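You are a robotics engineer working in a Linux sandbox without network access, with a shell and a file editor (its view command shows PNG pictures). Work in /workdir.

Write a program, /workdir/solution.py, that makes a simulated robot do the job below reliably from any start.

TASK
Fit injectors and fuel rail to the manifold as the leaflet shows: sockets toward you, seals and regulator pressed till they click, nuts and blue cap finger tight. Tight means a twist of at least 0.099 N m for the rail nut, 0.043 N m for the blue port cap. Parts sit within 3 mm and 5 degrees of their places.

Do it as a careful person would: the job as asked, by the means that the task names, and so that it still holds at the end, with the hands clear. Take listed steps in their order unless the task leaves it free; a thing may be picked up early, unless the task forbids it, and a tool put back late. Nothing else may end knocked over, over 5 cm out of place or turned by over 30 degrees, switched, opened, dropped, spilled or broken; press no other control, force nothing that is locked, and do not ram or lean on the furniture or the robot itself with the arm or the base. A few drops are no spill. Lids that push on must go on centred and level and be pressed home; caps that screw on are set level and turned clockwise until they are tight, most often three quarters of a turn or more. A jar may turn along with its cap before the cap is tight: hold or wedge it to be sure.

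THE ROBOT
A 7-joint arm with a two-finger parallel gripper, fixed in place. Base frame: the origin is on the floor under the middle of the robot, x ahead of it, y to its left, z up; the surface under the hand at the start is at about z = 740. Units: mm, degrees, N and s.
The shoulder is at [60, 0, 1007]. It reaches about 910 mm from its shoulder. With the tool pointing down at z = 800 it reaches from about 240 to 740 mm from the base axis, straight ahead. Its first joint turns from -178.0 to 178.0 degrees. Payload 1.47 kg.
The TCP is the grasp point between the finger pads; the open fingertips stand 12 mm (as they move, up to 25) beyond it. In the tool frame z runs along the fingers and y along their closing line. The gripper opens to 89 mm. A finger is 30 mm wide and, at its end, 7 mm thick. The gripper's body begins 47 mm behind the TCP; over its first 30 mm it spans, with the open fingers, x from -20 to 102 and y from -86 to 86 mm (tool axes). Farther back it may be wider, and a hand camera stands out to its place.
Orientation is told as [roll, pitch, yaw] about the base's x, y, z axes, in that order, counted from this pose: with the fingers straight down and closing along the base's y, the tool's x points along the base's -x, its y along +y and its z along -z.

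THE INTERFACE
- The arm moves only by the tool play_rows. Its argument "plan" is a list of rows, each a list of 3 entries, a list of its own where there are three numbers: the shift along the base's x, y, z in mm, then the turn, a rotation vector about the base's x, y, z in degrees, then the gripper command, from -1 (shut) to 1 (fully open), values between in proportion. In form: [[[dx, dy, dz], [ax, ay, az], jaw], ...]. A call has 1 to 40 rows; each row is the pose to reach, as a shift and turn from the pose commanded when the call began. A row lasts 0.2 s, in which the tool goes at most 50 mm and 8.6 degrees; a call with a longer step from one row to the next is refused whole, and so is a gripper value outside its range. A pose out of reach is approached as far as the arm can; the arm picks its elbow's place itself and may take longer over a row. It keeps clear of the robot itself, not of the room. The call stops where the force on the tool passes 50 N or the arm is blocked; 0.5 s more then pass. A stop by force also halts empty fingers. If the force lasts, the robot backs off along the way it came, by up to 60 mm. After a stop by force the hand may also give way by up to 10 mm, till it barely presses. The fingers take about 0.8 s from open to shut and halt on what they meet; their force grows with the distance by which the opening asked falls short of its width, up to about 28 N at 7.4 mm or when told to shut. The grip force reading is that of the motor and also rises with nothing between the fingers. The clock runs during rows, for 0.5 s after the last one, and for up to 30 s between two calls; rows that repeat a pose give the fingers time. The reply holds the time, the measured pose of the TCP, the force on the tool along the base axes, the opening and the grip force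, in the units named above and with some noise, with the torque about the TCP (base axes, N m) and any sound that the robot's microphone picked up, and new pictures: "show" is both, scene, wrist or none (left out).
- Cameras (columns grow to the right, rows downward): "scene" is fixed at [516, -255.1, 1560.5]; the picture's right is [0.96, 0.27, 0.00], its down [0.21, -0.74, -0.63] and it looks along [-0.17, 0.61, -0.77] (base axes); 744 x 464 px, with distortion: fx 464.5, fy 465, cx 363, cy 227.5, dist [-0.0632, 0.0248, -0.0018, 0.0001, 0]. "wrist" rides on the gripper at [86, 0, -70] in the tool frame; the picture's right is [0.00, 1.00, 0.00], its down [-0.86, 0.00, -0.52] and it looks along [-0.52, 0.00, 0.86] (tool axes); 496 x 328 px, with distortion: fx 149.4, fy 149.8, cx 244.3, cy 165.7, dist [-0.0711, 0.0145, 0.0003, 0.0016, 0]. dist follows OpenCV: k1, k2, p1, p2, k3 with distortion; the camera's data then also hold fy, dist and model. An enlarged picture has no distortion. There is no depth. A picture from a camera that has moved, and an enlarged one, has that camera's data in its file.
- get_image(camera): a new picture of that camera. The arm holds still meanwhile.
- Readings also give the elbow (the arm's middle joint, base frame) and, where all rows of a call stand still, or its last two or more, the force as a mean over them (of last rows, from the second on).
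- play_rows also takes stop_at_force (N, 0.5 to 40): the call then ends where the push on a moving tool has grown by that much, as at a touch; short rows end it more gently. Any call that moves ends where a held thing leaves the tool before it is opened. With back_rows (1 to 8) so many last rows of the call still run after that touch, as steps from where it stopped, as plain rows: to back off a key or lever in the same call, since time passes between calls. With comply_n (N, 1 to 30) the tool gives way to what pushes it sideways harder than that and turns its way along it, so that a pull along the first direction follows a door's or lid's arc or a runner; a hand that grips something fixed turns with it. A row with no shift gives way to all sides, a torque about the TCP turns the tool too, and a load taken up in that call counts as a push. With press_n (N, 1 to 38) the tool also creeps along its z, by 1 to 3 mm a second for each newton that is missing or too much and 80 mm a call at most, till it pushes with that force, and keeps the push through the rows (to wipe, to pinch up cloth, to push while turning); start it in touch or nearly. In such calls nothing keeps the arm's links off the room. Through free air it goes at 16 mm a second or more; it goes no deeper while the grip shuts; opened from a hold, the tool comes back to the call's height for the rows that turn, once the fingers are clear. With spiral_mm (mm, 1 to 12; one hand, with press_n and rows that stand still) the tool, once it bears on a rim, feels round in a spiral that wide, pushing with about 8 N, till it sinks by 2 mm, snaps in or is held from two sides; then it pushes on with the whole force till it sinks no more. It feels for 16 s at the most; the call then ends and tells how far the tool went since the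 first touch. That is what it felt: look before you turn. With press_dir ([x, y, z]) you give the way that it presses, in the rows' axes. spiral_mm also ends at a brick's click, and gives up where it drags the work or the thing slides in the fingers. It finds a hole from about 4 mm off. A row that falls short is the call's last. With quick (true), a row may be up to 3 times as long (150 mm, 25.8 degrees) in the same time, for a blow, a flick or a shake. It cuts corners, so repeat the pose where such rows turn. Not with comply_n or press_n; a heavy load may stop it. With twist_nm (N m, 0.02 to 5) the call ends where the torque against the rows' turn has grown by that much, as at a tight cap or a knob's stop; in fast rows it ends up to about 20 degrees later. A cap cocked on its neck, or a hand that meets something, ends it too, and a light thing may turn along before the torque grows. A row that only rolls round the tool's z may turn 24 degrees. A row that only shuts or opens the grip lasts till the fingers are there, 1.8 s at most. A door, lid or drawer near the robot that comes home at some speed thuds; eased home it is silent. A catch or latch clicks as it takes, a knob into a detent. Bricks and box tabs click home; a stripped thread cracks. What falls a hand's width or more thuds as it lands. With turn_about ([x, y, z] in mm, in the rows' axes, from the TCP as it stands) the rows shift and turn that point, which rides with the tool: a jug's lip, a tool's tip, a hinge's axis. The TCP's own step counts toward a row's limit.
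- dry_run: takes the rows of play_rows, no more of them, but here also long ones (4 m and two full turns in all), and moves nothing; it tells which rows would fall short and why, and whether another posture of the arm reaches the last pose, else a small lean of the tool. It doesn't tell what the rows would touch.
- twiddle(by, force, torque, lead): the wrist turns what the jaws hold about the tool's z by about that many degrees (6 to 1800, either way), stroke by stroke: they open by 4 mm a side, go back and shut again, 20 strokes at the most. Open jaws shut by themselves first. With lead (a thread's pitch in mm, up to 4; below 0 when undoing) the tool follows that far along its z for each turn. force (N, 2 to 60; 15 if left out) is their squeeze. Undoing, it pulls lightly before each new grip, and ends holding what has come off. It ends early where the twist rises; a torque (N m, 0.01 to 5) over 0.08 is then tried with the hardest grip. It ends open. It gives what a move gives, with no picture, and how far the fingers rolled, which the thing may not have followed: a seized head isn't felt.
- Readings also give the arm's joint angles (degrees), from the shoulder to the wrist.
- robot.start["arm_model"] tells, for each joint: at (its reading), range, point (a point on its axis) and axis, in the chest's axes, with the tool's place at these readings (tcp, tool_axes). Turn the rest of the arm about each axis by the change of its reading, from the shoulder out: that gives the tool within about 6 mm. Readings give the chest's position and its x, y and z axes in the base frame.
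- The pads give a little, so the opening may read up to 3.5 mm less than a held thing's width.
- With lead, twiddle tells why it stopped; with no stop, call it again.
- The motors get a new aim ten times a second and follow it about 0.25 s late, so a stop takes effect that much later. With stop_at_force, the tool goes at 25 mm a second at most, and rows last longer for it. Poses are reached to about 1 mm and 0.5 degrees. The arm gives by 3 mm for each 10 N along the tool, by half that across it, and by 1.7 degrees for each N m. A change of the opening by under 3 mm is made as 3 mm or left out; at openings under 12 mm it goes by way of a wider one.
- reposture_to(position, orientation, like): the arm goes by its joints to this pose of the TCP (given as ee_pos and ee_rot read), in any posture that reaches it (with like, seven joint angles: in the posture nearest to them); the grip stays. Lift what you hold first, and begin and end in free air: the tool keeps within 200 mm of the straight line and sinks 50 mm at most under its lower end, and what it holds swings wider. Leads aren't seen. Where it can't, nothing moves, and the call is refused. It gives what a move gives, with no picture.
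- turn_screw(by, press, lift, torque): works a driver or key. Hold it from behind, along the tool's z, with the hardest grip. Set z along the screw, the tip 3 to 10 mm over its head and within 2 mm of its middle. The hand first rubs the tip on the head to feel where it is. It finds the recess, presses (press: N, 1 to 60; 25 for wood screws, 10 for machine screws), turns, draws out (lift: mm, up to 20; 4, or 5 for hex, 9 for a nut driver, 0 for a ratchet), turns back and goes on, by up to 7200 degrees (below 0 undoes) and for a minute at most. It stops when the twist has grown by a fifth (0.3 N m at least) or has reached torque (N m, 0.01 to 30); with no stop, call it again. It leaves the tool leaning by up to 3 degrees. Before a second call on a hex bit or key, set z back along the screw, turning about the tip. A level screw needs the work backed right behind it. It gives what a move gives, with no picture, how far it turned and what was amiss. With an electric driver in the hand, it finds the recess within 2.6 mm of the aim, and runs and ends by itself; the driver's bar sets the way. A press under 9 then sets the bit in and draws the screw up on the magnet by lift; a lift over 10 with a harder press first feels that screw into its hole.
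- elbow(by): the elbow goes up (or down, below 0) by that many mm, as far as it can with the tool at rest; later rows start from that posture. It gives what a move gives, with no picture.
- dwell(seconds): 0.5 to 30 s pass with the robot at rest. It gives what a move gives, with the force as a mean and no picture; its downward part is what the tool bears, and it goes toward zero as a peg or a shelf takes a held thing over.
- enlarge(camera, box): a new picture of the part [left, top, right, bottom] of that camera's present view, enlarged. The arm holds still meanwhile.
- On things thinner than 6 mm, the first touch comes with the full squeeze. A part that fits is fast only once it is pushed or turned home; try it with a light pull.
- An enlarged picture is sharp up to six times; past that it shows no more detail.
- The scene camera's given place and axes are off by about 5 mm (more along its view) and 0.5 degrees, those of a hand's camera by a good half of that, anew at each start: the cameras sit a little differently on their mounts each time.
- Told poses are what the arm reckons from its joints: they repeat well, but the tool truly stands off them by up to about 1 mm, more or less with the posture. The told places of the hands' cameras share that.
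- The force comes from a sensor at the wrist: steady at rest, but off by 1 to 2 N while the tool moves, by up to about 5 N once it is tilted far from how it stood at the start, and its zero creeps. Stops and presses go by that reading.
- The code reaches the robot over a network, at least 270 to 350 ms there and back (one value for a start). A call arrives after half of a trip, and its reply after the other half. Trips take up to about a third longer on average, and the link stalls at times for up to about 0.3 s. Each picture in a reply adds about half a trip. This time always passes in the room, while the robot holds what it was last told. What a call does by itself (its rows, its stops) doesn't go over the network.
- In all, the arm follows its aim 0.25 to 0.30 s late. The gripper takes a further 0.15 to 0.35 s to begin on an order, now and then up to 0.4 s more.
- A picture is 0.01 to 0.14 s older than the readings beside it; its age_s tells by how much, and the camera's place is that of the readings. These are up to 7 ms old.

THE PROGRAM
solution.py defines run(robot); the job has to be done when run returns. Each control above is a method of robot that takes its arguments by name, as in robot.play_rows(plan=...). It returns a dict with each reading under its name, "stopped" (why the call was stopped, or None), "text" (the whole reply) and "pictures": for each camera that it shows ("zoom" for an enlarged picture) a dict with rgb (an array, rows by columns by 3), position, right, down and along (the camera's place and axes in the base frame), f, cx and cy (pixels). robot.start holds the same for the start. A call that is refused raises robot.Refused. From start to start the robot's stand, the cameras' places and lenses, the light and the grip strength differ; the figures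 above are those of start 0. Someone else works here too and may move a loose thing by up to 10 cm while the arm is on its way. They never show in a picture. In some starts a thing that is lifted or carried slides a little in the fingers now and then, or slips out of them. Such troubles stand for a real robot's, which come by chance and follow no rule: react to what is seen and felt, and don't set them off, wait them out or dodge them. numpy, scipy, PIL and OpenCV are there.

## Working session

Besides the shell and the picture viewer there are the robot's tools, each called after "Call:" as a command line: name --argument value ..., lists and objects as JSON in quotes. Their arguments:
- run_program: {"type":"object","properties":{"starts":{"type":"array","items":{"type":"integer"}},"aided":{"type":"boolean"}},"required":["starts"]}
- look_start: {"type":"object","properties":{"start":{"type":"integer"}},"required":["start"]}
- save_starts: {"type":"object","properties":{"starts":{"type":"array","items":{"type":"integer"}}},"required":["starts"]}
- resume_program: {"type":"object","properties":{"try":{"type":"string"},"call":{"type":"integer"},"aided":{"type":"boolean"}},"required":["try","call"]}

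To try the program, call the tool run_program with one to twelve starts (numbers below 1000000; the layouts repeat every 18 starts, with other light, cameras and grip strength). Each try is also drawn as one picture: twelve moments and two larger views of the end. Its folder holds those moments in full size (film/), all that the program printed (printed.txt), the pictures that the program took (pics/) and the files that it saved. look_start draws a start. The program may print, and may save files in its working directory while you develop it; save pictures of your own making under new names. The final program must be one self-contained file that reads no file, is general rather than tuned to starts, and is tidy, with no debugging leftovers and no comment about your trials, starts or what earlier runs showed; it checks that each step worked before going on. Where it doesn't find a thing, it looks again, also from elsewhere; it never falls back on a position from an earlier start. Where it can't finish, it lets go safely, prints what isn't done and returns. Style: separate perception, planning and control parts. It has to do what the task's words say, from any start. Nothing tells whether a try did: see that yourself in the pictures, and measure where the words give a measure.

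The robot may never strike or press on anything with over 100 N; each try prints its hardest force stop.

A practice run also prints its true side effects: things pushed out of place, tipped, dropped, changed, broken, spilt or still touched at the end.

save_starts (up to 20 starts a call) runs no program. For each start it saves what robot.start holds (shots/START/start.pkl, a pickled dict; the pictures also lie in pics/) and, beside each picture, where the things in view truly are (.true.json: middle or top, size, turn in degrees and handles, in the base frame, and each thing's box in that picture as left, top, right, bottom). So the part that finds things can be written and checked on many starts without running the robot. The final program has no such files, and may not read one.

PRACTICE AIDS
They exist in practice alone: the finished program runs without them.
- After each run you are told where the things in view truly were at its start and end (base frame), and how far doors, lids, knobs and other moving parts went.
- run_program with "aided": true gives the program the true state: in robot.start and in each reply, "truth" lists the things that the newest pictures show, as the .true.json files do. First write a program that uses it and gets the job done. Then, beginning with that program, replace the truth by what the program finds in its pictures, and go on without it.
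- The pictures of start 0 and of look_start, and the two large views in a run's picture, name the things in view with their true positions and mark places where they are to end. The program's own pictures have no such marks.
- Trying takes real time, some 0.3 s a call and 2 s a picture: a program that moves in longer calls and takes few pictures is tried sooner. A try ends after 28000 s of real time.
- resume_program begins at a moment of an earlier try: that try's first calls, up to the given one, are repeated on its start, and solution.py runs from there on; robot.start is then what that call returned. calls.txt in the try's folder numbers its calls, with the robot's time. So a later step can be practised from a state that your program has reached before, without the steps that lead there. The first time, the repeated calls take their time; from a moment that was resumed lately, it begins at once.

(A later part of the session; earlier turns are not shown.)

```bash
cd /workdir; cat src/40_plan.py
```

```text
# ======================================================================================
# Planning
# ======================================================================================

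SNUG_GAP = 0.5


class Mishap(Exception):
    """A step cannot be planned, or went otherwise than planned."""


def required(plan, what):
    if plan is None:
        raise Mishap(f"the hand has no room to {what}")
    return plan


def tool_axes(heading, pitch=0.0, roll=0.0):
    """The tool pointing down with its camera's side at this heading; a pitch swings the fingers that way."""
    return turn((0, 0, heading - 180)) @ TOOL_DOWN @ turn((roll, pitch, 0))


def azimuth(place):
    return bearing(place - SHOULDER)


def wrist_angle(tool):
    return wrapped(azimuth(tool.place) - tool.heading)


def stretch(tool):
    """How far the wrist has to be from the shoulder."""
    along = tool.axes[:, 2]
    out = tool.place - WRIST_BEHIND * along - SHOULDER
    return float(np.hypot(out @ along, np.linalg.norm(np.cross(out, along)) - WRIST_ASIDE))


def in_reach(tool):
    return LEAST_STRETCH < stretch(tool) < MOST_STRETCH and abs(wrist_angle(tool)) < MOST_WRIST_ANGLE


def strain(tool):
    """How awkward the pose is for the arm."""
    return 0.5 * (wrist_angle(tool) / 120) ** 2 + (max(EASY_STRETCH - stretch(tool), 0) / 70) ** 2


def leaned_into_reach(tool):
    """The pose with the fingers swung away from the robot as far as the arm needs it."""
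    axis = turn((0, 0, azimuth(tool.place))) @ (0, -1, 0)
    for angle in range(0, 46, 3):
        leaned = Pose(tool.place, turn(angle * axis) @ tool.axes)
        if stretch(leaned) < MOST_STRETCH:
            return leaned
    raise Mishap("a place is out of reach")


def sweep(start, end, step, turn_step=8.0):
    """Poses along the straight way, after the start; the wrist turns the way that keeps it off its stops."""
    spin = wrist_angle(start) - wrist_angle(end) + wrapped(azimuth(end.place) - azimuth(start.place))
    shift, tilt = end.place - start.place, turn_between(turn(spin * UP) @ start.axes, end.axes)
    count = int(np.ceil(max(np.linalg.norm(shift) / step, np.linalg.norm(tilt + spin * UP) / turn_step, 1)))
    return [Pose(start.place + share * shift, turn(share * tilt) @ turn(share * spin * UP) @ start.axes)
            for share in np.arange(1, count + 1) / count]


def upper_hull(heights):
    """The indices at which a string drawn taut over the heights rests on them."""
    hull = []
    for index, height in enumerate(heights):
        while len(hull) > 1 and ((heights[hull[-1]] - heights[hull[-2]]) * (index - hull[-2])
                                 <= (height - heights[hull[-2]]) * (hull[-1] - hull[-2]) + 1e-6):
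            hull.pop()
        hull.append(index)
    return hull


@dataclass(eq=False)
class Thing:
    """One of the parts, in the base frame or, while it is held, in the tool's."""
    part: Part
    pose: Pose
    slot: Slot | None = None    # the one that it sits on, well or badly

    @property
    def blocks(self):
        return [block.carried(self.pose) for block in self.part.bulk]

    @property
    def skin(self):
        return self.pose @ self.part.skin

    @property
    def middle(self):
        return self.pose @ (self.part.top / 2 * UP)

    @property
    def upright(self):
        return self.pose.lean < 20

    @property
    def face(self):
        """A level pose at the middle of what it shows from above."""
        repose = min(self.part.reposes, key=lambda repose: abs(repose.pose.lean - self.pose.lean))
        return Pose.of(*(self.pose @ repose.pose.inverse().place + repose.height * UP), rz=self.pose.heading)

    def held_by(self, tool):
        """The thing in the tool's frame, once the fingers have brought it to their middle."""
        held = Thing(self.part, tool.inverse() @ self.pose)
        return Thing(self.part, held.pose.shifted((0, -held.middle[1], 0)))

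    def sits_at(self, place):
        off = place.inverse() @ self.pose
        return np.linalg.norm(off.place) < 2.2 and max(off.lean, abs(off.heading) * self.part.keyed) < 4


@dataclass
class Grip:
    tool: Pose
    width: float                # of the thing between the fingers
    opening: float              # of the fingers on their way to it
    cost: float                 # how awkward it is

    @property
    def points(self):
        """What the hand takes up, both open and shut."""
        return np.concatenate([hand_points(self.opening), finger_points(round(self.width))])


@cache
def body_points():
    return np.concatenate([block.skin(7.0) for block in HAND] + [block.skin(22.0) for block in WRIST])


@cache
def finger_points(opening):
    return np.concatenate([block.skin(7.0) for block in finger_blocks(opening)])


def hand_points(opening, load=None):
    return np.concatenate([body_points(), finger_points(round(opening))] + ([load.skin] if load else []))


def fitting_grips(thing, level):
    """The grips from above with which an upright thing can be fitted."""
    part = thing.part
    for pitch, angle in itertools.product([0] if level else range(0, 31, 4), part.grip_turns or range(0, 360, 15)):
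        axes = tool_axes(thing.pose.heading + angle, pitch)
        tips = thing.pose @ (max(part.grip_height, 3 + FINGER_HALF_WIDTH * np.sin(np.radians(pitch))) * UP)
        tool = Pose(tips - fingertip_reach(part.width) * axes[:, 2], axes)
        yield Grip(tool, part.width, part.width + FINGER_ROOM, pitch / 10)


def side_grips(thing):
    """The grips on a thing however it rests, with the fingers closing level: across it, or end to end if it lies."""
    part, lean = thing.part, thing.pose.lean
    if 20 < lean < 160:
        along = bearing(thing.pose.axes[:, 2])
        holds = [(along + angle, *waist) for angle in (0, 180) for waist in part.waists]
        holds += [(along + angle, part.top / 2, part.top) for angle in (90, -90) if 80 < lean < 100]
    else:
        holds = [(thing.pose.heading + angle, *part.waists[0]) for angle in range(0, 360, 30)]
    pitches = range(-MOST_PITCH, MOST_PITCH + 1, 10)
    for (heading, height, width), pitch, aside, depth in itertools.product(holds, pitches, (0, -10, 10), (6, 3)):
        axes = tool_axes(heading, pitch)
        tool = Pose(thing.pose @ (height * UP) + axes @ (aside, 0, depth - fingertip_reach(width)), axes)
        if gaps_between(HAND + finger_blocks(width), thing.held_by(tool).skin).min() > -1.5:
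            cost = abs(pitch) / 100 + abs(aside) / 15 + (6 - depth) / 10
            yield from [Grip(tool, width, width + FINGER_ROOM, cost), Grip(tool, width, width + 5, cost + 1.5)]


def skew_grips(thing):
    """Grips at any heading on as much of a thing as stands out. It may twist in them, but they get it out."""
    for heading, pitch, aside in itertools.product(range(0, 360, 15), (0, -20, 20), (0, -10, 10, -18, 18)):
        axes = tool_axes(heading, pitch)
        tips = Pose(thing.middle + axes @ (aside, 0, 2), axes)
        across, along, deep = (tips.inverse() @ thing.skin).T
        pinched = along[(np.abs(across) < FINGER_HALF_WIDTH) & (deep < 0)]
        if len(pinched) > len(along) / 6:
            width = np.ptp(pinched)
            tool = tips @ Pose((0, pinched.min() + width / 2, -fingertip_reach(width)))
            yield Grip(tool, width, width + 6, 5 + abs(pitch) / 100 + abs(aside) / 10)


def plan_release(load, width):
    """The pitch at which to let the load go on the table, and how awkward that is.

    It is to end on its foot; failing that, at rest as near to upright as can be, to be gripped anew.
    """
    part, pitches = load.part, np.arange(-MOST_PITCH, MOST_PITCH + 1.0)
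    ups = Rotation.from_rotvec(np.outer(pitches, (0, 1, 0)), degrees=True).inv().apply(TOOL_DOWN @ UP)
    leans = np.degrees(np.arccos(np.clip(ups @ load.pose.axes[:, 2], -1, 1)))
    if part.flips:
        leans = np.minimum(leans, 180 - leans)
    foot, tips, body = ((points @ ups.T).min(0) for points in (load.skin, finger_points(round(width)), body_points()))
    fall = np.maximum(foot - tips, 0)
    resting = np.any([abs(leans - lean) < 5 for lean, _ in part.tumbles if lean >= 90 or not part.keyed], axis=0)
    costs = np.select([leans < part.sway + 5, resting], [leans / (part.sway + 5), 3 + leans / 12], np.inf)
    costs = np.where((body > foot - fall + 4) & (fall < 7), costs + fall / 3 + abs(pitches) / 100, np.inf)
    return pitches[costs.argmin()], costs.min()


class Bench:
    """What is known to stand on the bench, and how to get the hand about between it."""

    MARGIN = 14.0
    FREE_HEIGHT = 80.0      # above the board, clear of any loose part wherever it may have been put

    def __init__(self, manifold):
        self.manifold = manifold
        self.loose, self.fitted = [], {}
        self.doubts, self.failed_tools = [], []

    @property
    def perched(self):
        """The loose things that sit on a slot without being fitted there."""
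        return [thing for thing in self.loose if thing.slot]

    @property
    def wanted(self):
        """How many of each part are still to be looked for."""
        return Counter(slot.part for slot in SLOTS if slot not in self.fitted) - Counter(t.part for t in self.perched)

    def take_stock(self, candidates):
        """Takes the best of the candidates (thing, sighting) for the loose parts. Gives the kinds that are in doubt."""
        def credit(candidate):
            thing, sighting = candidate
            return sighting.evidence * np.prod([share for other, share in self.doubts if other.part is thing.part
                                                and np.linalg.norm(other.middle - thing.middle) < 12])

        def explained(thing, sighting):
            """Whether what was seen may belong to a thing that is known already."""
            sight = thing.middle + np.outer(np.arange(0, 150, 2), unit(sighting.view.camera.place - thing.middle))
            return self.coincides(thing) or screen_of(self.blocks(fixtures=()))(sight).any()

        self.loose, wanted, doubtful = self.perched, self.wanted, self.wanted
        for candidate in sorted(candidates, key=credit, reverse=True):
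            thing = candidate[0]
            if wanted[thing.part] and not explained(*candidate):
                self.loose.append(thing)
                wanted[thing.part] -= 1
                doubtful[thing.part] -= credit(candidate) > SURE_EVIDENCE
        return list(+doubtful)

    def coincides(self, thing, without=None):
        """Whether the thing would be where another one is."""
        return any(gaps_between(self.blocks(fixtures=(), without=without), thing.middle) < 3)

    def has_room_for(self, thing, without):
        inside_manifold = any(gaps_between(self.blocks(MANIFOLD, ()), thing.skin) < -5.5)
        return thing.slot or not (inside_manifold or self.coincides(thing, without))

    def doubt(self, thing, share):
        """Forgets the thing; what is seen in its place from now on keeps this share of its credit."""
        self.loose.remove(thing)
        self.doubts.append((thing, share))

    def choose(self, part):
        """The loose part to take next: one that is in the way on the manifold, else the nearest upright one."""
        def order(thing):
            in_the_way = FOOTPRINT.carried(self.manifold).covers(thing.middle, 20)
            return not in_the_way, not thing.upright, np.linalg.norm(thing.pose.place[:2])

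        things = [thing for thing in self.loose if thing.part is part]
        if not things:
            raise Mishap(f"no {part.name} is found")
        return min(things, key=order)

    def blocks(self, fixtures=FIXTURES, things=None, without=None):
        things = [*self.loose, *self.fitted.values()] if things is None else things
        return ([block.carried(self.manifold) for block in fixtures]
                + [block for thing in things if thing is not without for block in thing.blocks])

    def screen(self, **selection):
        return screen_of(self.blocks(**selection), margin=1.5)

    def lifted(self, tool, points, blocks=None):
        """The pose, raised as far as its points need to be in free air."""
        points = tool @ points
        rise = max(self.manifold.place[2] + self.FREE_HEIGHT - points[:, 2].min(), 0)
        for block in blocks or self.blocks():
            below = block.heights[1] + self.MARGIN - points[:, 2]
            low = below > rise
            if low.any():
                rise = np.max(below[low][block.covers(points[low], self.MARGIN)], initial=rise)
        return tool.raised(rise)

    def route(self, start, goal, points):
        """Straight up into free air, across no higher than need be, and straight down to the goal."""
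        blocks = self.blocks()
        way = [self.lifted(pose, points, blocks) for pose in [start, *sweep(start, goal, 20.0, 10.0)]]
        return [way[index] for index in upper_hull([pose.place[2] for pose in way])] + [goal]

    def stations(self, place, axes, points, height):
        """Two poses to look from: with the camera over the place, and with the fingertips over it."""
        over = Pose(place + height * UP - fingertip_reach(0) * axes[:, 2], axes)
        aside = over.shifted(-CAMERA_PLACE[0] * unit(axes[:, 0] * (1, 1, 0)))
        return [self.lifted(leaned_into_reach(self.lifted(tool, points)), points) for tool in (aside, over)]

    def least_crowded(self, options, without=None, least_gap=SNUG_GAP):
        """Of the options (key, tool, points, cost), the key that is best with its room counted in, if any fits."""
        blocks, best, least = self.blocks(without=without), None, np.inf
        for key, tool, points, cost in sorted(options, key=lambda option: option[3]):
            cost += strain(tool) + 3 * sum(tool.near(other) for other in self.failed_tools)
            if cost < least and in_reach(tool):
                gaps = gaps_between(blocks, tool @ points)
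                cost += np.exp(-gaps / 6).sum() + 8 * (gaps.min() < SNUG_GAP)
                if gaps.min() > least_gap and cost < least and in_reach(self.lifted(tool, points, blocks)):
                    best, least = key, cost
        return best

    def plan_grip(self, thing, level):
        """A grip with which to fit the thing, if it offers one; `level` rules out any pitch."""
        grips = fitting_grips(thing, level) if thing.upright and not thing.slot else []
        return self.least_crowded([(grip, grip.tool, grip.points, grip.cost) for grip in grips], thing)

    def plan_rescue(self, thing):
        """A grip with which to get the thing out, and to set it right as far as that can be done in one go."""
        grips = [*side_grips(thing), *(fitting_grips(thing, level=False) if thing.upright else skew_grips(thing))]
        options = [(grip, grip.tool, grip.points, grip.cost + plan_release(thing.held_by(grip.tool), grip.width)[1])
                   for grip in grips]
        return self.least_crowded(options, thing, least_gap=-1.5)

    def plan_parking(self, load, width):
        """A pose for the load on a spare spot; if it stands there, it faces as it has to."""
        points, pitch, options = hand_points(width + FINGER_ROOM, load), plan_release(load, width)[0], []
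        for spot, angle in itertools.product(SPARE_SPOTS, range(0, 360, 30)):
            tool = Pose(axes=tool_axes(angle, pitch))
            tool = tool.shifted(spot - tool @ load.middle * (1, 1, 0)).raised(1 - (tool @ points)[:, 2].min())
            rest, spot = tool @ load.pose, self.manifold @ spot
            cost = abs(stretch(Pose(spot, TOOL_DOWN)) - 460) / 100 + abs(rest.heading) / 60 * load.part.keyed
            cost += 4 * any(np.linalg.norm(thing.middle - spot) < 35 for thing, _ in self.doubts)
            options.append((self.manifold @ rest, self.manifold @ tool, points, cost))
        return required(self.least_crowded(options), f"set the {load.part.name} aside")

    def plan_setting(self, target, load, opening):
        """The target, turned as suits the hand if the part may face any way."""
        if load.part.keyed:
            return target
        turned = [target @ Pose.of(rz=angle) for angle in range(0, 360, 15)]
        options = [(pose, pose @ load.pose.inverse(), hand_points(opening), 0.0) for pose in turned]
        return required(self.least_crowded(options), f"set the {load.part.name} in")

    def plan_press(self, thing, snap):
        """The tool pointing down with its fingertips on the thing, turned as it has the most room."""
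        place = thing.pose @ (snap.height * UP) + fingertip_reach(snap.opening) * UP
        tools = [Pose(place, tool_axes(self.manifold.heading + angle)) for angle in range(0, 360, 15)]
        options = [(tool, tool, hand_points(snap.opening), 0.0) for tool in tools]
        return required(self.least_crowded(options, thing), f"press the {thing.part.name}")
```

```bash
cd /workdir; cat src/50_arm.py
```

```text
# ======================================================================================
# Control
# ======================================================================================

class Arm:
    """Moves the tool to poses in the base frame, keeping track of the pose it was last told."""

    GIVE_ALONG, GIVE_ACROSS = 0.6, 0.35     # mm of command for each newton
    JOLT = 14.0                             # a rise of the force in one step of a push that ends the step

    def __init__(self, robot):
        self.robot, self.reading = robot, robot.start
        self.offset = np.zeros(3)
        self.aim = self.told
        self.asked_opening = FULL_OPENING
        self.clicked = False    # whether a push fit was heard to go home, and not to come out again

    @property
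    def told(self):
        axes = Rotation.from_euler("xyz", self.reading["ee_rot"], degrees=True).as_matrix()
        return Pose(self.reading["ee_pos"], axes @ TOOL_DOWN)

    @property
    def pose(self):
        """The tool's pose as the hand camera's data have it."""
        return self.told.shifted(self.offset)

    @property
    def goal(self):
        return self.aim.shifted(self.offset)

    @property
    def opening(self):
        return self.reading["grip_width"]

    @property
    def force(self):
        return np.array(self.reading.get("mean force", self.reading["ft_force"]))

    @property
    def squeezing(self):
        """Whether the fingers are halted by something between them."""
        return self.opening > 5.0 and self.reading["grip_force"] > 1.0

    @property
    def contorted(self):
        """Whether the upper arm has rolled far out of its usual posture."""
        return abs(self.reading["joint angles"][2]) > 70

    def ask(self, control, **arguments):
        try:
            return control(**arguments)
        except self.robot.Refused as refusal:
            raise Mishap(f"the robot refuses a call: {refusal}") from refusal

    def _call(self, control, **arguments):
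        self.reading = self.ask(control, **arguments)
        heard = " ".join(re.findall(r"^heard:.*", self.reading["text"], re.MULTILINE))
        for sound in re.findall(r"snap|pop", heard):
            self.clicked = sound == "snap"

    def _path(self, goals, step):
        ends = [self.aim] + [goal.shifted(-self.offset) for goal in goals]
        return [pose for start, end in zip(ends, ends[1:]) for pose in sweep(start, end, step)]

    def _play(self, poses, **options):
        """Plays the poses as rows, in as many calls as it takes. False where a call was stopped."""
        jaw = 2 * self.asked_opening / FULL_OPENING - 1
        while poses:
            rows = [[(pose.place - self.aim.place).tolist(), turn_between(self.aim.axes, pose.axes).tolist(), jaw]
                    for pose in poses[:40]]
            rows = list(itertools.takewhile(lambda row: np.linalg.norm(row[1]) < 155, rows))
            self._call(self.robot.play_rows, plan=rows, **options)
            if self.reading["stopped"]:
                self.aim = self.told
                return False
            self.aim, poses = poses[len(rows) - 1], poses[len(rows):]
        return True

    def move(self, *goals, step=36.0):
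        """Goes through free air to each goal in turn, and comes to rest at the last."""
        for _ in range(2):
            poses = self._path([goal for goal in goals for _ in range(2)], step)
            if not self._play(poses):
                raise Mishap(f"a move was stopped: {self.reading['stopped']}")
            lag, twist = self.told.place - self.aim.place, turn_between(self.aim.axes, self.told.axes)
            if np.linalg.norm(lag) < 2.0 and np.linalg.norm(twist) < 0.8:
                self.aim = Pose(self.aim.place + 0.25 * lag, turn(0.25 * twist) @ self.aim.axes)
                return
            self.aim, goals = self.told, goals[-1:]
        if np.linalg.norm(lag) > 4.0:
            raise Mishap("the arm does not get to its goal")

    def swing_to(self, goal):
        """Goes to the goal by the joints, into a posture with the elbow up."""
        angles = Rotation.from_matrix(goal.axes @ TOOL_DOWN).as_euler("xyz", degrees=True)
        joints = [azimuth(goal.place), 0, 0, 100, 0, 80, wrist_angle(goal)]
        try:
            self._call(self.robot.reposture_to, position=goal.place.tolist(), orientation=angles.tolist(), like=joints)
        except Mishap:
            height = max(self.goal.place[2], goal.place[2])
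            self.move(self.goal.at_height(height), goal.at_height(height))
        self.aim = self.told
        self.move(goal)

    def touch(self, goal, force=5.0, step=1.5):
        """Goes straight toward the goal till something is felt. True if it was."""
        poses = self._path([goal], step)
        return not self._play(poses + poses[-1:], stop_at_force=force)

    def push(self, most):
        """Pushes down harder and harder, giving way sideways, then eases off. True if what it bore on gave way."""
        start, zero, clicked = self.told.place[2], self.force, self.clicked
        for _ in range(24):
            force = self.force - zero
            gave_way = (self.clicked and not clicked) or start - self.told.place[2] > 2.5 + force[2] / 20
            if gave_way or force[2] > most:
                break
            shift = self.GIVE_ACROSS * force
            shift[2] = -np.clip(self.GIVE_ALONG * (most + 1 - force[2]), 1.0, 3.5)
            self._play([self.aim.shifted(shift)] * 3, stop_at_force=self.JOLT)
        self._play(sweep(self.aim, Pose(self.told.place, self.aim.axes), 8.0))
        return gave_way

    def feel_down(self, bottom, force):
        """Goes down, but not past the bottom, till the force takes it no farther. True if it came to bear."""
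        for _ in range(5):
            bottom = self.goal.at_height(bottom.place[2])
            if not self.touch(bottom, step=2.0):
                return False
            if not force or not self.push(force):
                break
        return True

    def twiddle(self, angle, thread):
        """Turns what is between the jaws along its thread. Gives the angle turned and whether it went tight."""
        torque = thread.torque if angle > 0 else 3 * thread.torque
        self._call(self.robot.twiddle, by=angle, force=15, torque=torque, lead=np.sign(angle) * thread.pitch)
        text, wrist = self.reading["text"], self.reading["joint angles"][6]
        self.aim, self.asked_opening = self.told, self.opening if angle > 0 else 0.0
        unwinding = np.linspace(0, wrist - np.clip(wrist, -MOST_WRIST_ANGLE, MOST_WRIST_ANGLE), 5)
        self._play([Pose(self.aim.place, turn(back * UP) @ self.aim.axes) for back in unwinding if back])
        rolled = re.search(r"fingers rolled: (-?[\d.]+)", text)
        return float(rolled.group(1)) if rolled else 0.0, "rose to the torque" in text

    def set_opening(self, opening):
        if abs(opening - self.asked_opening) > 0.5:
            self.asked_opening = float(np.clip(opening, 0, FULL_OPENING))
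            if not self._play([self.aim]):
                self._play([self.aim] * 4)


class Eyes:
    """Takes the pictures."""

    MOST_ZOOM = 6.0

    def __init__(self, arm):
        self.arm, self.robot = arm, arm.robot
        self.lens = arm.robot.start["pictures"]["wrist"]
        self.camera_in_tool = Pose(CAMERA_PLACE, arm.told.axes.T @ View(self.lens).told.axes)
        self.mount, self.grey = Pose(), 1.0

    def whole(self, camera):
        picture = self.arm.ask(self.robot.get_image, camera=camera)["pictures"][camera]
        return View(picture, self.mount if camera == "wrist" else None)

    def close_up(self, points, margin=0.0):
        """The hand camera's view, enlarged as far as it still shows the points with a margin round them."""
        wide = View(self.lens)
        wide.camera = self.arm.pose @ self.camera_in_tool @ self.mount
        around = np.atleast_2d(points)[:, None] + margin * np.concatenate([np.eye(3), -np.eye(3)])
        size = np.array(wide.rgb.shape[1::-1], float)
        pixels = np.clip(wide.project(around.reshape(-1, 3)), 0, size)
        half = size / 2 * np.clip((np.ptp(pixels, axis=0) / size).max(), 1 / self.MOST_ZOOM, 0.95)
        middle = np.clip((pixels.min(0) + pixels.max(0)) / 2, half, size - half)
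        box = np.concatenate([middle - half, middle + half]).tolist()
        picture = self.arm.ask(self.robot.enlarge, camera="wrist", box=box)["pictures"]["zoom"]
        view = View(picture, self.mount, self.grey)
        self.arm.offset = view.told.place - self.arm.told @ CAMERA_PLACE
        return view
```

```bash
cd /workdir; cat src/60_fitter.py
```

```text
class Fitter:
    """Works through the leaflet's steps, checking each."""

    TRIES = 12
    SEATING_FORCE, PRESSING_FORCE = 9.0, 45.0
    LOOKOUT = (0, -70, 280)
    LOOKING_HEADINGS = (90, 45, 135)
    # Where the camera is calibrated from: heading, distance, pitch and roll of the tool, and its shift.
    CALIBRATION_VIEWS = [
        (90, 200, 0, 0, (0, -90, 0)), (90, 200, 0, 0, (-100, -50, 0)), (90, 200, 0, 0, (100, -50, 0)),
        (90, 220, 0, 0, (0, 0, 0)), (180, 220, 0, 0, (0, 0, 0)), (180, 80, 0, 0, (0, 0, 0)),
        (90, 80, 0, 0, (0, 0, 0)), (0, 80, 0, 0, (0, 0, 0)), (0, 145, 0, 20, (0, 0, 0)),
        (0, 145, 0, -20, (0, 0, 0)), (0, 145, 22, 0, (0, 0, 0)), (0, 220, 0, 0, (0, 0, 0)),
    ]
    # Rounds of the search for loose parts: the tool's place and heading, and the middles of the patches looked at.
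    SEARCH_ROUNDS = [
        [((230, -60, 260), 90, [(230, 0)]), ((0, -60, 260), 90, [(0, 0)]), ((-230, -60, 260), 90, [(-230, 0)])],
        [((-330, -90, 260), 90, [(-460, -70), (-300, -150)]), ((0, -90, 260), 90, [(0, -150)]),
         ((330, -90, 260), 90, [(440, 20)])],
        [((200, 0, 260), 0, [(260, 140), (200, -80)]), ((-200, -20, 260), 180, [(-260, 140), (-200, -80)])],
    ]

    def __init__(self, robot):
        self.arm = Arm(robot)
        self.eyes = Eyes(self.arm)
        self.bench = self.first_views = None
        self.undone, self.targets = list(SLOTS), {}
        self.load = self.grip = None    # what is held, and how
        self.source = None              # where it stood, if it can be put back there

    # ---------------------------------------------------------------- getting about

    @property
    def points(self):
        return hand_points(self.arm.opening, self.load)

    def facing_kit(self, place, heading=90.0):
        return Pose(self.bench.manifold @ place, tool_axes(self.bench.manifold.heading + heading))

    def travel(self, goal):
        if self.arm.contorted:
            lookout = self.facing_kit(self.LOOKOUT)
            self.arm.move(leaned_into_reach(self.arm.goal.at_height(lookout.place[2])))
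            self.arm.swing_to(lookout)
        self.arm.move(*self.bench.route(self.arm.goal, goal, self.points))

    def withdraw(self):
        self.arm.move(self.bench.lifted(self.arm.goal, self.points), step=15.0)

    # ---------------------------------------------------------------- finding things

    def overviews(self):
        """Views to find the kit in: the scene camera's, then both cameras' with the arm at one bearing after another."""
        yield self.eyes.whole("scene")
        for angle in (0, 50, -50, 100, -100):
            if self.bench:
                self.withdraw()
            self.arm.swing_to(Pose(turn(angle * UP) @ (360, 0, TABLE_HEIGHT + 460), tool_axes(angle, 25)))
            yield from [self.eyes.whole("scene"), self.eyes.whole("wrist")]

    def find_manifold(self, overview):
        rough = find_kit(overview)
        if rough is None:
            raise Mishap("the kit is not found")
        self.bench = Bench(rough)
        self.arm.swing_to(self.facing_kit(self.LOOKOUT))
        self.arm.set_opening(20)
        view = self.eyes.close_up(rough @ [(x, 0, SEAT_TOP) for x in SEAT_XS], 60)
        sighting = find_seat_row(view, rough)
        if sighting.support < 0.5:
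            raise Mishap("the seats are not found")
        self.bench.manifold = sighting.pose
        self.eyes.grey = grey_of(view, sighting.pose)

    def calibrate(self, seat_x):
        """Finds how the hand camera truly sits, by looking at one seat from all round."""
        seat, views = self.bench.manifold @ Pose.of(seat_x, 0, SEAT_TOP), []
        for heading, distance, pitch, roll, shift in self.CALIBRATION_VIEWS:
            axes = tool_axes(seat.heading + heading, pitch, roll)
            tool = Pose(seat @ shift - distance * axes[:, 2], axes)
            if in_reach(tool):
                self.arm.move(tool)
                views.append(self.eyes.close_up(seat.place, 32))
        mount, place, count = calibrate_mount(views, seat)
        if count < 8:
            raise Mishap("the seat is not seen clearly enough to calibrate the camera")
        self.eyes.mount, rough = mount, self.bench.manifold.shifted(place - seat.place)
        self.travel(self.facing_kit(self.LOOKOUT))
        view = self.eyes.close_up(rough @ [(x, 0, SEAT_TOP) for x in SEAT_XS], 25)
        self.bench.manifold = locate(view, SEAT_ROW, [rough], (5, 5, 0), (3, 3, 0, 0, 0, 2)).pose

    def patch_views(self, stations):
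        """Views from each station, with the middle of the patch that each shows."""
        views = {}
        for place, heading, patches in stations:
            self.travel(leaned_into_reach(self.facing_kit(place, heading)))
            for middle in (self.bench.manifold @ Pose.of(*patch) for patch in patches):
                corners = middle @ [(x, y, 0) for x in (-180, 180) for y in (-155, 155)]
                views[self.eyes.close_up(corners)] = middle
        return views

    def survey(self):
        """Looks the board over for standing parts; while any is missing, also for fallen ones, and farther afield.

        A fallen part is believed the more, the more its spot has changed since the first look at the board.
        """
        bench, candidates, doubtful, pairs = self.bench, [], list(self.bench.wanted), []
        blocked = bench.screen(things=[*bench.fitted.values(), *bench.perched])
        for views in map(self.patch_views, self.SEARCH_ROUNDS):
            self.first_views = self.first_views or list(views)
            pairs = pairs or list(zip(views, self.first_views))
            for fallen in (False, True):
                for part, (view, middle) in itertools.product(doubtful, views.items()):
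                    for sighting in find_loose(view, middle, part, fallen, bench.manifold, blocked):
                        thing = Thing(part, sighting.pose)
                        sighting.evidence *= novelty(pairs, thing.skin) if fallen else 1
                        candidates.append((thing, sighting))
                doubtful = bench.take_stock(candidates)
                if not doubtful:
                    return

    def look_twice(self, points, axes, height=30.0):
        """Close views of the points from two sides."""
        views, top = [], np.append(points[:, :2].mean(0), points[:, 2].max())
        for station in self.bench.stations(top, axes, self.points, height):
            self.travel(station)
            views.append(self.eyes.close_up(points, 10))
        return views

    def measure_slot(self, slot):
        """Where the part is to end, from the landmarks round its place."""
        manifold, blocked, places = self.bench.manifold, self.bench.screen(), []
        for mark in slot.marks:
            guess = manifold @ Pose(mark)
            for heading in self.LOOKING_HEADINGS:
                around = guess @ circle(15, 12 * (slot.part is INJECTOR), 8)[0]
                views = self.look_twice(around, tool_axes(manifold.heading + heading))
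                rough = locate(views[0], slot.landmark, [guess], (6, 6, 0), blocked=blocked)
                sighting = refine(views, slot.landmark, rough.pose, (3, 3, 2, 0, 0, 0), blocked)
                if sighting.support > LEAST_SUPPORT:
                    places.append(manifold.inverse() @ sighting.pose.place)
                    break
            else:
                raise Mishap(f"the place for {slot.name} is not seen")
        shift = np.mean(places, 0) - np.mean(slot.marks, 0)
        return manifold @ Pose.of(*(slot.home + shift), rz=bearing(places[-1] - places[0]))

    def examine(self, thing, axes):
        """The thing as a close look near its last known pose shows it; None if it is not seen there."""
        part, blocked = thing.part, self.bench.screen(without=thing)
        views = self.look_twice(thing.skin, axes, 90.0 if part is RAIL else 30.0)
        if thing.slot:
            sighting = measure(views, part, find_on_slot(views[0], thing.slot, thing.pose, blocked), blocked, True)
        else:
            sighting = recognise(views, part, thing.face, self.bench.manifold, blocked)
        return replace(thing, pose=sighting.pose) if sighting else None

    def track_down(self, thing, grip=None):
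        """Brings a loose thing's pose up to date, looking first from the side of the grip that is meant for it."""
        sides = [tool_axes(self.bench.manifold.heading + heading) for heading in self.LOOKING_HEADINGS]
        for axes in ([grip.tool.axes, sides[1]] if grip and thing.part is not RAIL else sides):
            seen = self.examine(thing, axes)
            if seen and self.bench.has_room_for(seen, without=thing):
                thing.pose = seen.pose
                return
        self.bench.doubt(thing, 0.2)
        raise Mishap(f"the {thing.part.name} is not where it was seen")

    def inspect(self, slot):
        """Makes sure that the part rests in its place."""
        thing, askew = self.bench.fitted[slot], None
        thing.pose = self.targets[slot].raised(slot.rest)
        for heading in self.LOOKING_HEADINGS:
            seen = self.examine(thing, tool_axes(self.bench.manifold.heading + heading))
            if seen and seen.sits_at(thing.pose):
                return
            askew = askew or seen
        del self.bench.fitted[slot]
        self.bench.loose += [thing] if askew else []
        raise Mishap(f"{slot.name} does not sit in its place")

    def still_holds(self):
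        """Whether the load is still between the fingers; notes how it has slid."""
        load, skin = self.load, self.load.skin
        if not (self.arm.squeezing or load.part.soft):
            return False
        view = self.eyes.close_up(self.arm.pose @ skin[(skin[:, 0] > -25) & (skin[:, 0] < 105)], 6)
        sighting = locate_load(view, self.arm.pose, load.part, load.pose, self.arm.opening)
        if sighting.support > LEAST_SUPPORT:
            load.pose = sighting.pose
        return sighting.support > LEAST_SUPPORT or self.arm.squeezing

    # ---------------------------------------------------------------- handling parts

    def grasp(self, thing, grip):
        part, bench = thing.part, self.bench
        self.arm.set_opening(grip.opening)
        bench.failed_tools.append(grip.tool)
        self.travel(bench.lifted(grip.tool, self.points))
        if self.arm.touch(grip.tool, step=5.0) and self.arm.pose.place[2] > grip.tool.place[2] + 2:
            raise Mishap(f"the fingers met something over the {part.name}")
        self.arm.set_opening(grip.width - 4 if part.soft else 0)
        if not (self.arm.squeezing and part.width / 2 < self.arm.opening < grip.width + 2.5):
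            self.arm.set_opening(grip.opening)
            bench.doubt(thing, 0.6)
            raise Mishap(f"the fingers missed the {part.name}")
        bench.failed_tools.pop()
        bench.loose.remove(thing)
        self.load, self.grip = thing.held_by(self.arm.pose), grip
        self.lift()

    def lift(self):
        if self.arm.touch(self.arm.goal.raised(20), force=15.0, step=5.0):
            raise Mishap(f"the {self.let_go().part.name} does not come up with the hand")

    def lower(self, rest, entry, force=0.0):
        """Brings the load to rest at this pose; it starts to go on `entry` above it. Gives how high it stays."""
        self.travel((rest @ self.load.pose.inverse()).raised(entry + 16))
        if not self.still_holds():
            raise Mishap(f"the {self.load.part.name} has slipped out of the fingers")
        tool = rest @ self.load.pose.inverse()
        self.arm.move(tool.raised(entry + 4), step=6.0)
        if not self.arm.feel_down(tool.raised(-25), force):
            raise Mishap(f"the {self.load.part.name} finds nothing to rest on")
        return (self.arm.pose @ self.load.pose).place[2] - rest.place[2]

    def let_go(self, slot=None):
        """Opens the fingers, and gives the thing as it was left."""
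        thing = Thing(self.load.part, self.arm.pose @ self.load.pose, slot)
        self.arm.set_opening(self.grip.width + FINGER_ROOM)
        self.load = None
        return thing

    def put_down(self):
        """Puts the load back where it stood, or else on a spare spot."""
        rest, self.source = self.source or self.bench.plan_parking(self.load, self.grip.width), None
        self.bench.failed_tools.append(rest @ self.load.pose.inverse())
        self.lower(rest, 16.0)
        self.bench.failed_tools.pop()
        self.bench.loose.append(self.let_go())
        self.withdraw()

    def rescue(self, thing):
        """Takes a thing that has tumbled or is hemmed in to a spare spot, and stands it up there if it can."""
        grip, self.source = self.bench.plan_rescue(thing), None
        if not grip:
            self.bench.doubt(thing, 0.6)
        self.grasp(thing, required(grip, f"grip the {thing.part.name}"))
        self.put_down()

    def pick_up(self, slot):
        """Takes a part up, once it stands on its foot and has been looked at from the side of its grip."""
        level = isinstance(slot.fastening, Thread)
        for _ in range(10):
            thing = self.bench.choose(slot.part)
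            self.arm.set_opening(slot.part.width + FINGER_ROOM)
            meant = self.bench.plan_grip(thing, level)
            self.track_down(thing, meant)
            grip = self.bench.plan_grip(thing, level)
            if not grip:
                self.rescue(thing)
            elif meant:
                self.source = thing.pose
                return self.grasp(thing, grip)
        raise Mishap(f"the {slot.part.name} does not stay on its foot")

    def set_in(self, slot):
        rest = self.bench.plan_setting(self.targets[slot].raised(slot.rest), self.load, self.grip.opening)
        self.arm.clicked = False
        if not any(-8 < self.lower(rest, slot.entry - slot.rest, self.SEATING_FORCE) < 2.4 for _ in range(2)):
            raise Mishap(f"{slot.name} does not go in")

    def press_home(self, slot):
        self.arm.set_opening(slot.fastening.opening)
        tool = self.bench.plan_press(self.bench.fitted[slot], slot.fastening)
        self.travel(tool.raised(6))
        if self.arm.touch(tool.raised(-8)) and not self.arm.clicked:
            self.arm.push(self.PRESSING_FORCE)
        self.arm.move(tool.raised(8), step=5.0)
        if not self.arm.clicked:
            self.bench.loose.append(self.bench.fitted.pop(slot))
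            raise Mishap(f"{slot.name} does not click")

    def screw_home(self, slot):
        """Turns the load till it is tight. If that comes too soon or not at all, takes it off again."""
        thread, start, turned, tight = slot.fastening, self.arm.goal, 0.0, False
        whole_way = 360 * slot.rest / thread.pitch
        for _ in range(int(whole_way / 720) + 3):
            self.arm.move(start.raised(-slot.rest * min(turned / whole_way, 1)), step=5.0)
            angle, tight = self.arm.twiddle(720, thread)
            turned += angle
            if tight:
                break
        if not tight or turned < whole_way - 400:
            for _ in range(2):
                if abs(self.arm.twiddle(-1800, thread)[0]) < 1750:
                    break
            self.lift()
            raise Mishap(f"{slot.name} does not go on its thread as it should")

    # ---------------------------------------------------------------- the job

    def set_up(self):
        for overview, seat_x in zip(self.overviews(), itertools.cycle(reversed(SEAT_XS))):
            with suppress(Mishap):
                self.find_manifold(overview)
                self.calibrate(seat_x)
                return self.survey()
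        raise Mishap("the manifold is not found")

    def fit(self, slot):
        if slot not in self.bench.fitted:
            for thing in self.bench.perched:
                self.track_down(thing)
                self.rescue(thing)
            self.targets[slot] = self.measure_slot(slot)
            self.pick_up(slot)
            self.set_in(slot)
            if isinstance(slot.fastening, Thread):
                self.screw_home(slot)
            self.bench.fitted[slot] = self.let_go(slot)
            self.withdraw()
        if not isinstance(slot.fastening, Thread):
            self.inspect(slot)
        if isinstance(slot.fastening, Snap) and not self.arm.clicked:
            self.press_home(slot)

    def note_loss(self):
        """The load may have dropped on its own slot, or else have struck the injectors while they stand free."""
        slot, last_seen = self.undone[0], self.arm.pose @ self.load.pose
        rest = self.bench.manifold @ Pose(slot.home).raised(slot.rest)
        if np.linalg.norm((last_seen.place - rest.place)[:2]) < 30:
            if isinstance(slot.fastening, Thread):
                self.bench.loose.append(Thing(slot.part, rest, slot))
            else:
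                self.bench.fitted[slot] = Thing(slot.part, rest, slot)
        elif any(other.part is RAIL for other in self.undone):
            self.undone = [other for other in SLOTS
                           if other in self.undone or (other.part is INJECTOR and other in self.bench.fitted)]
        self.load = None

    def empty_hand(self):
        if self.load and not self.still_holds():
            self.note_loss()
        self.withdraw()
        if self.load:
            self.put_down()

    def work(self):
        self.set_up()
        mishaps, upset = Counter(), False
        while self.undone:
            try:
                if upset:
                    self.empty_hand()
                    self.survey()
                    upset = False
                self.fit(self.undone[0])
                self.undone.pop(0)
            except Mishap:
                upset = True
                mishaps[self.undone[0]] += 1
                if mishaps[self.undone[0]] == self.TRIES:
                    raise

    def stand_clear(self):
        """Puts down whatever is held, if need be right where the hand is, and takes the hand away."""
        with suppress(Mishap):
            self.empty_hand()
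        with suppress(Mishap):
            if self.load:
                self.arm.touch(self.arm.goal.at_height(TABLE_HEIGHT), step=5.0)
                self.let_go()
            self.travel(self.facing_kit(self.LOOKOUT))


def run(robot):
    fitter = Fitter(robot)
    try:
        fitter.work()
    except Mishap as mishap:
        print(f"Stopped, because {mishap}.")
    finally:
        if fitter.bench:
            fitter.stand_clear()
        print("Not done: " + ", ".join(slot.name for slot in fitter.undone) if fitter.undone else "All is fitted.")
```

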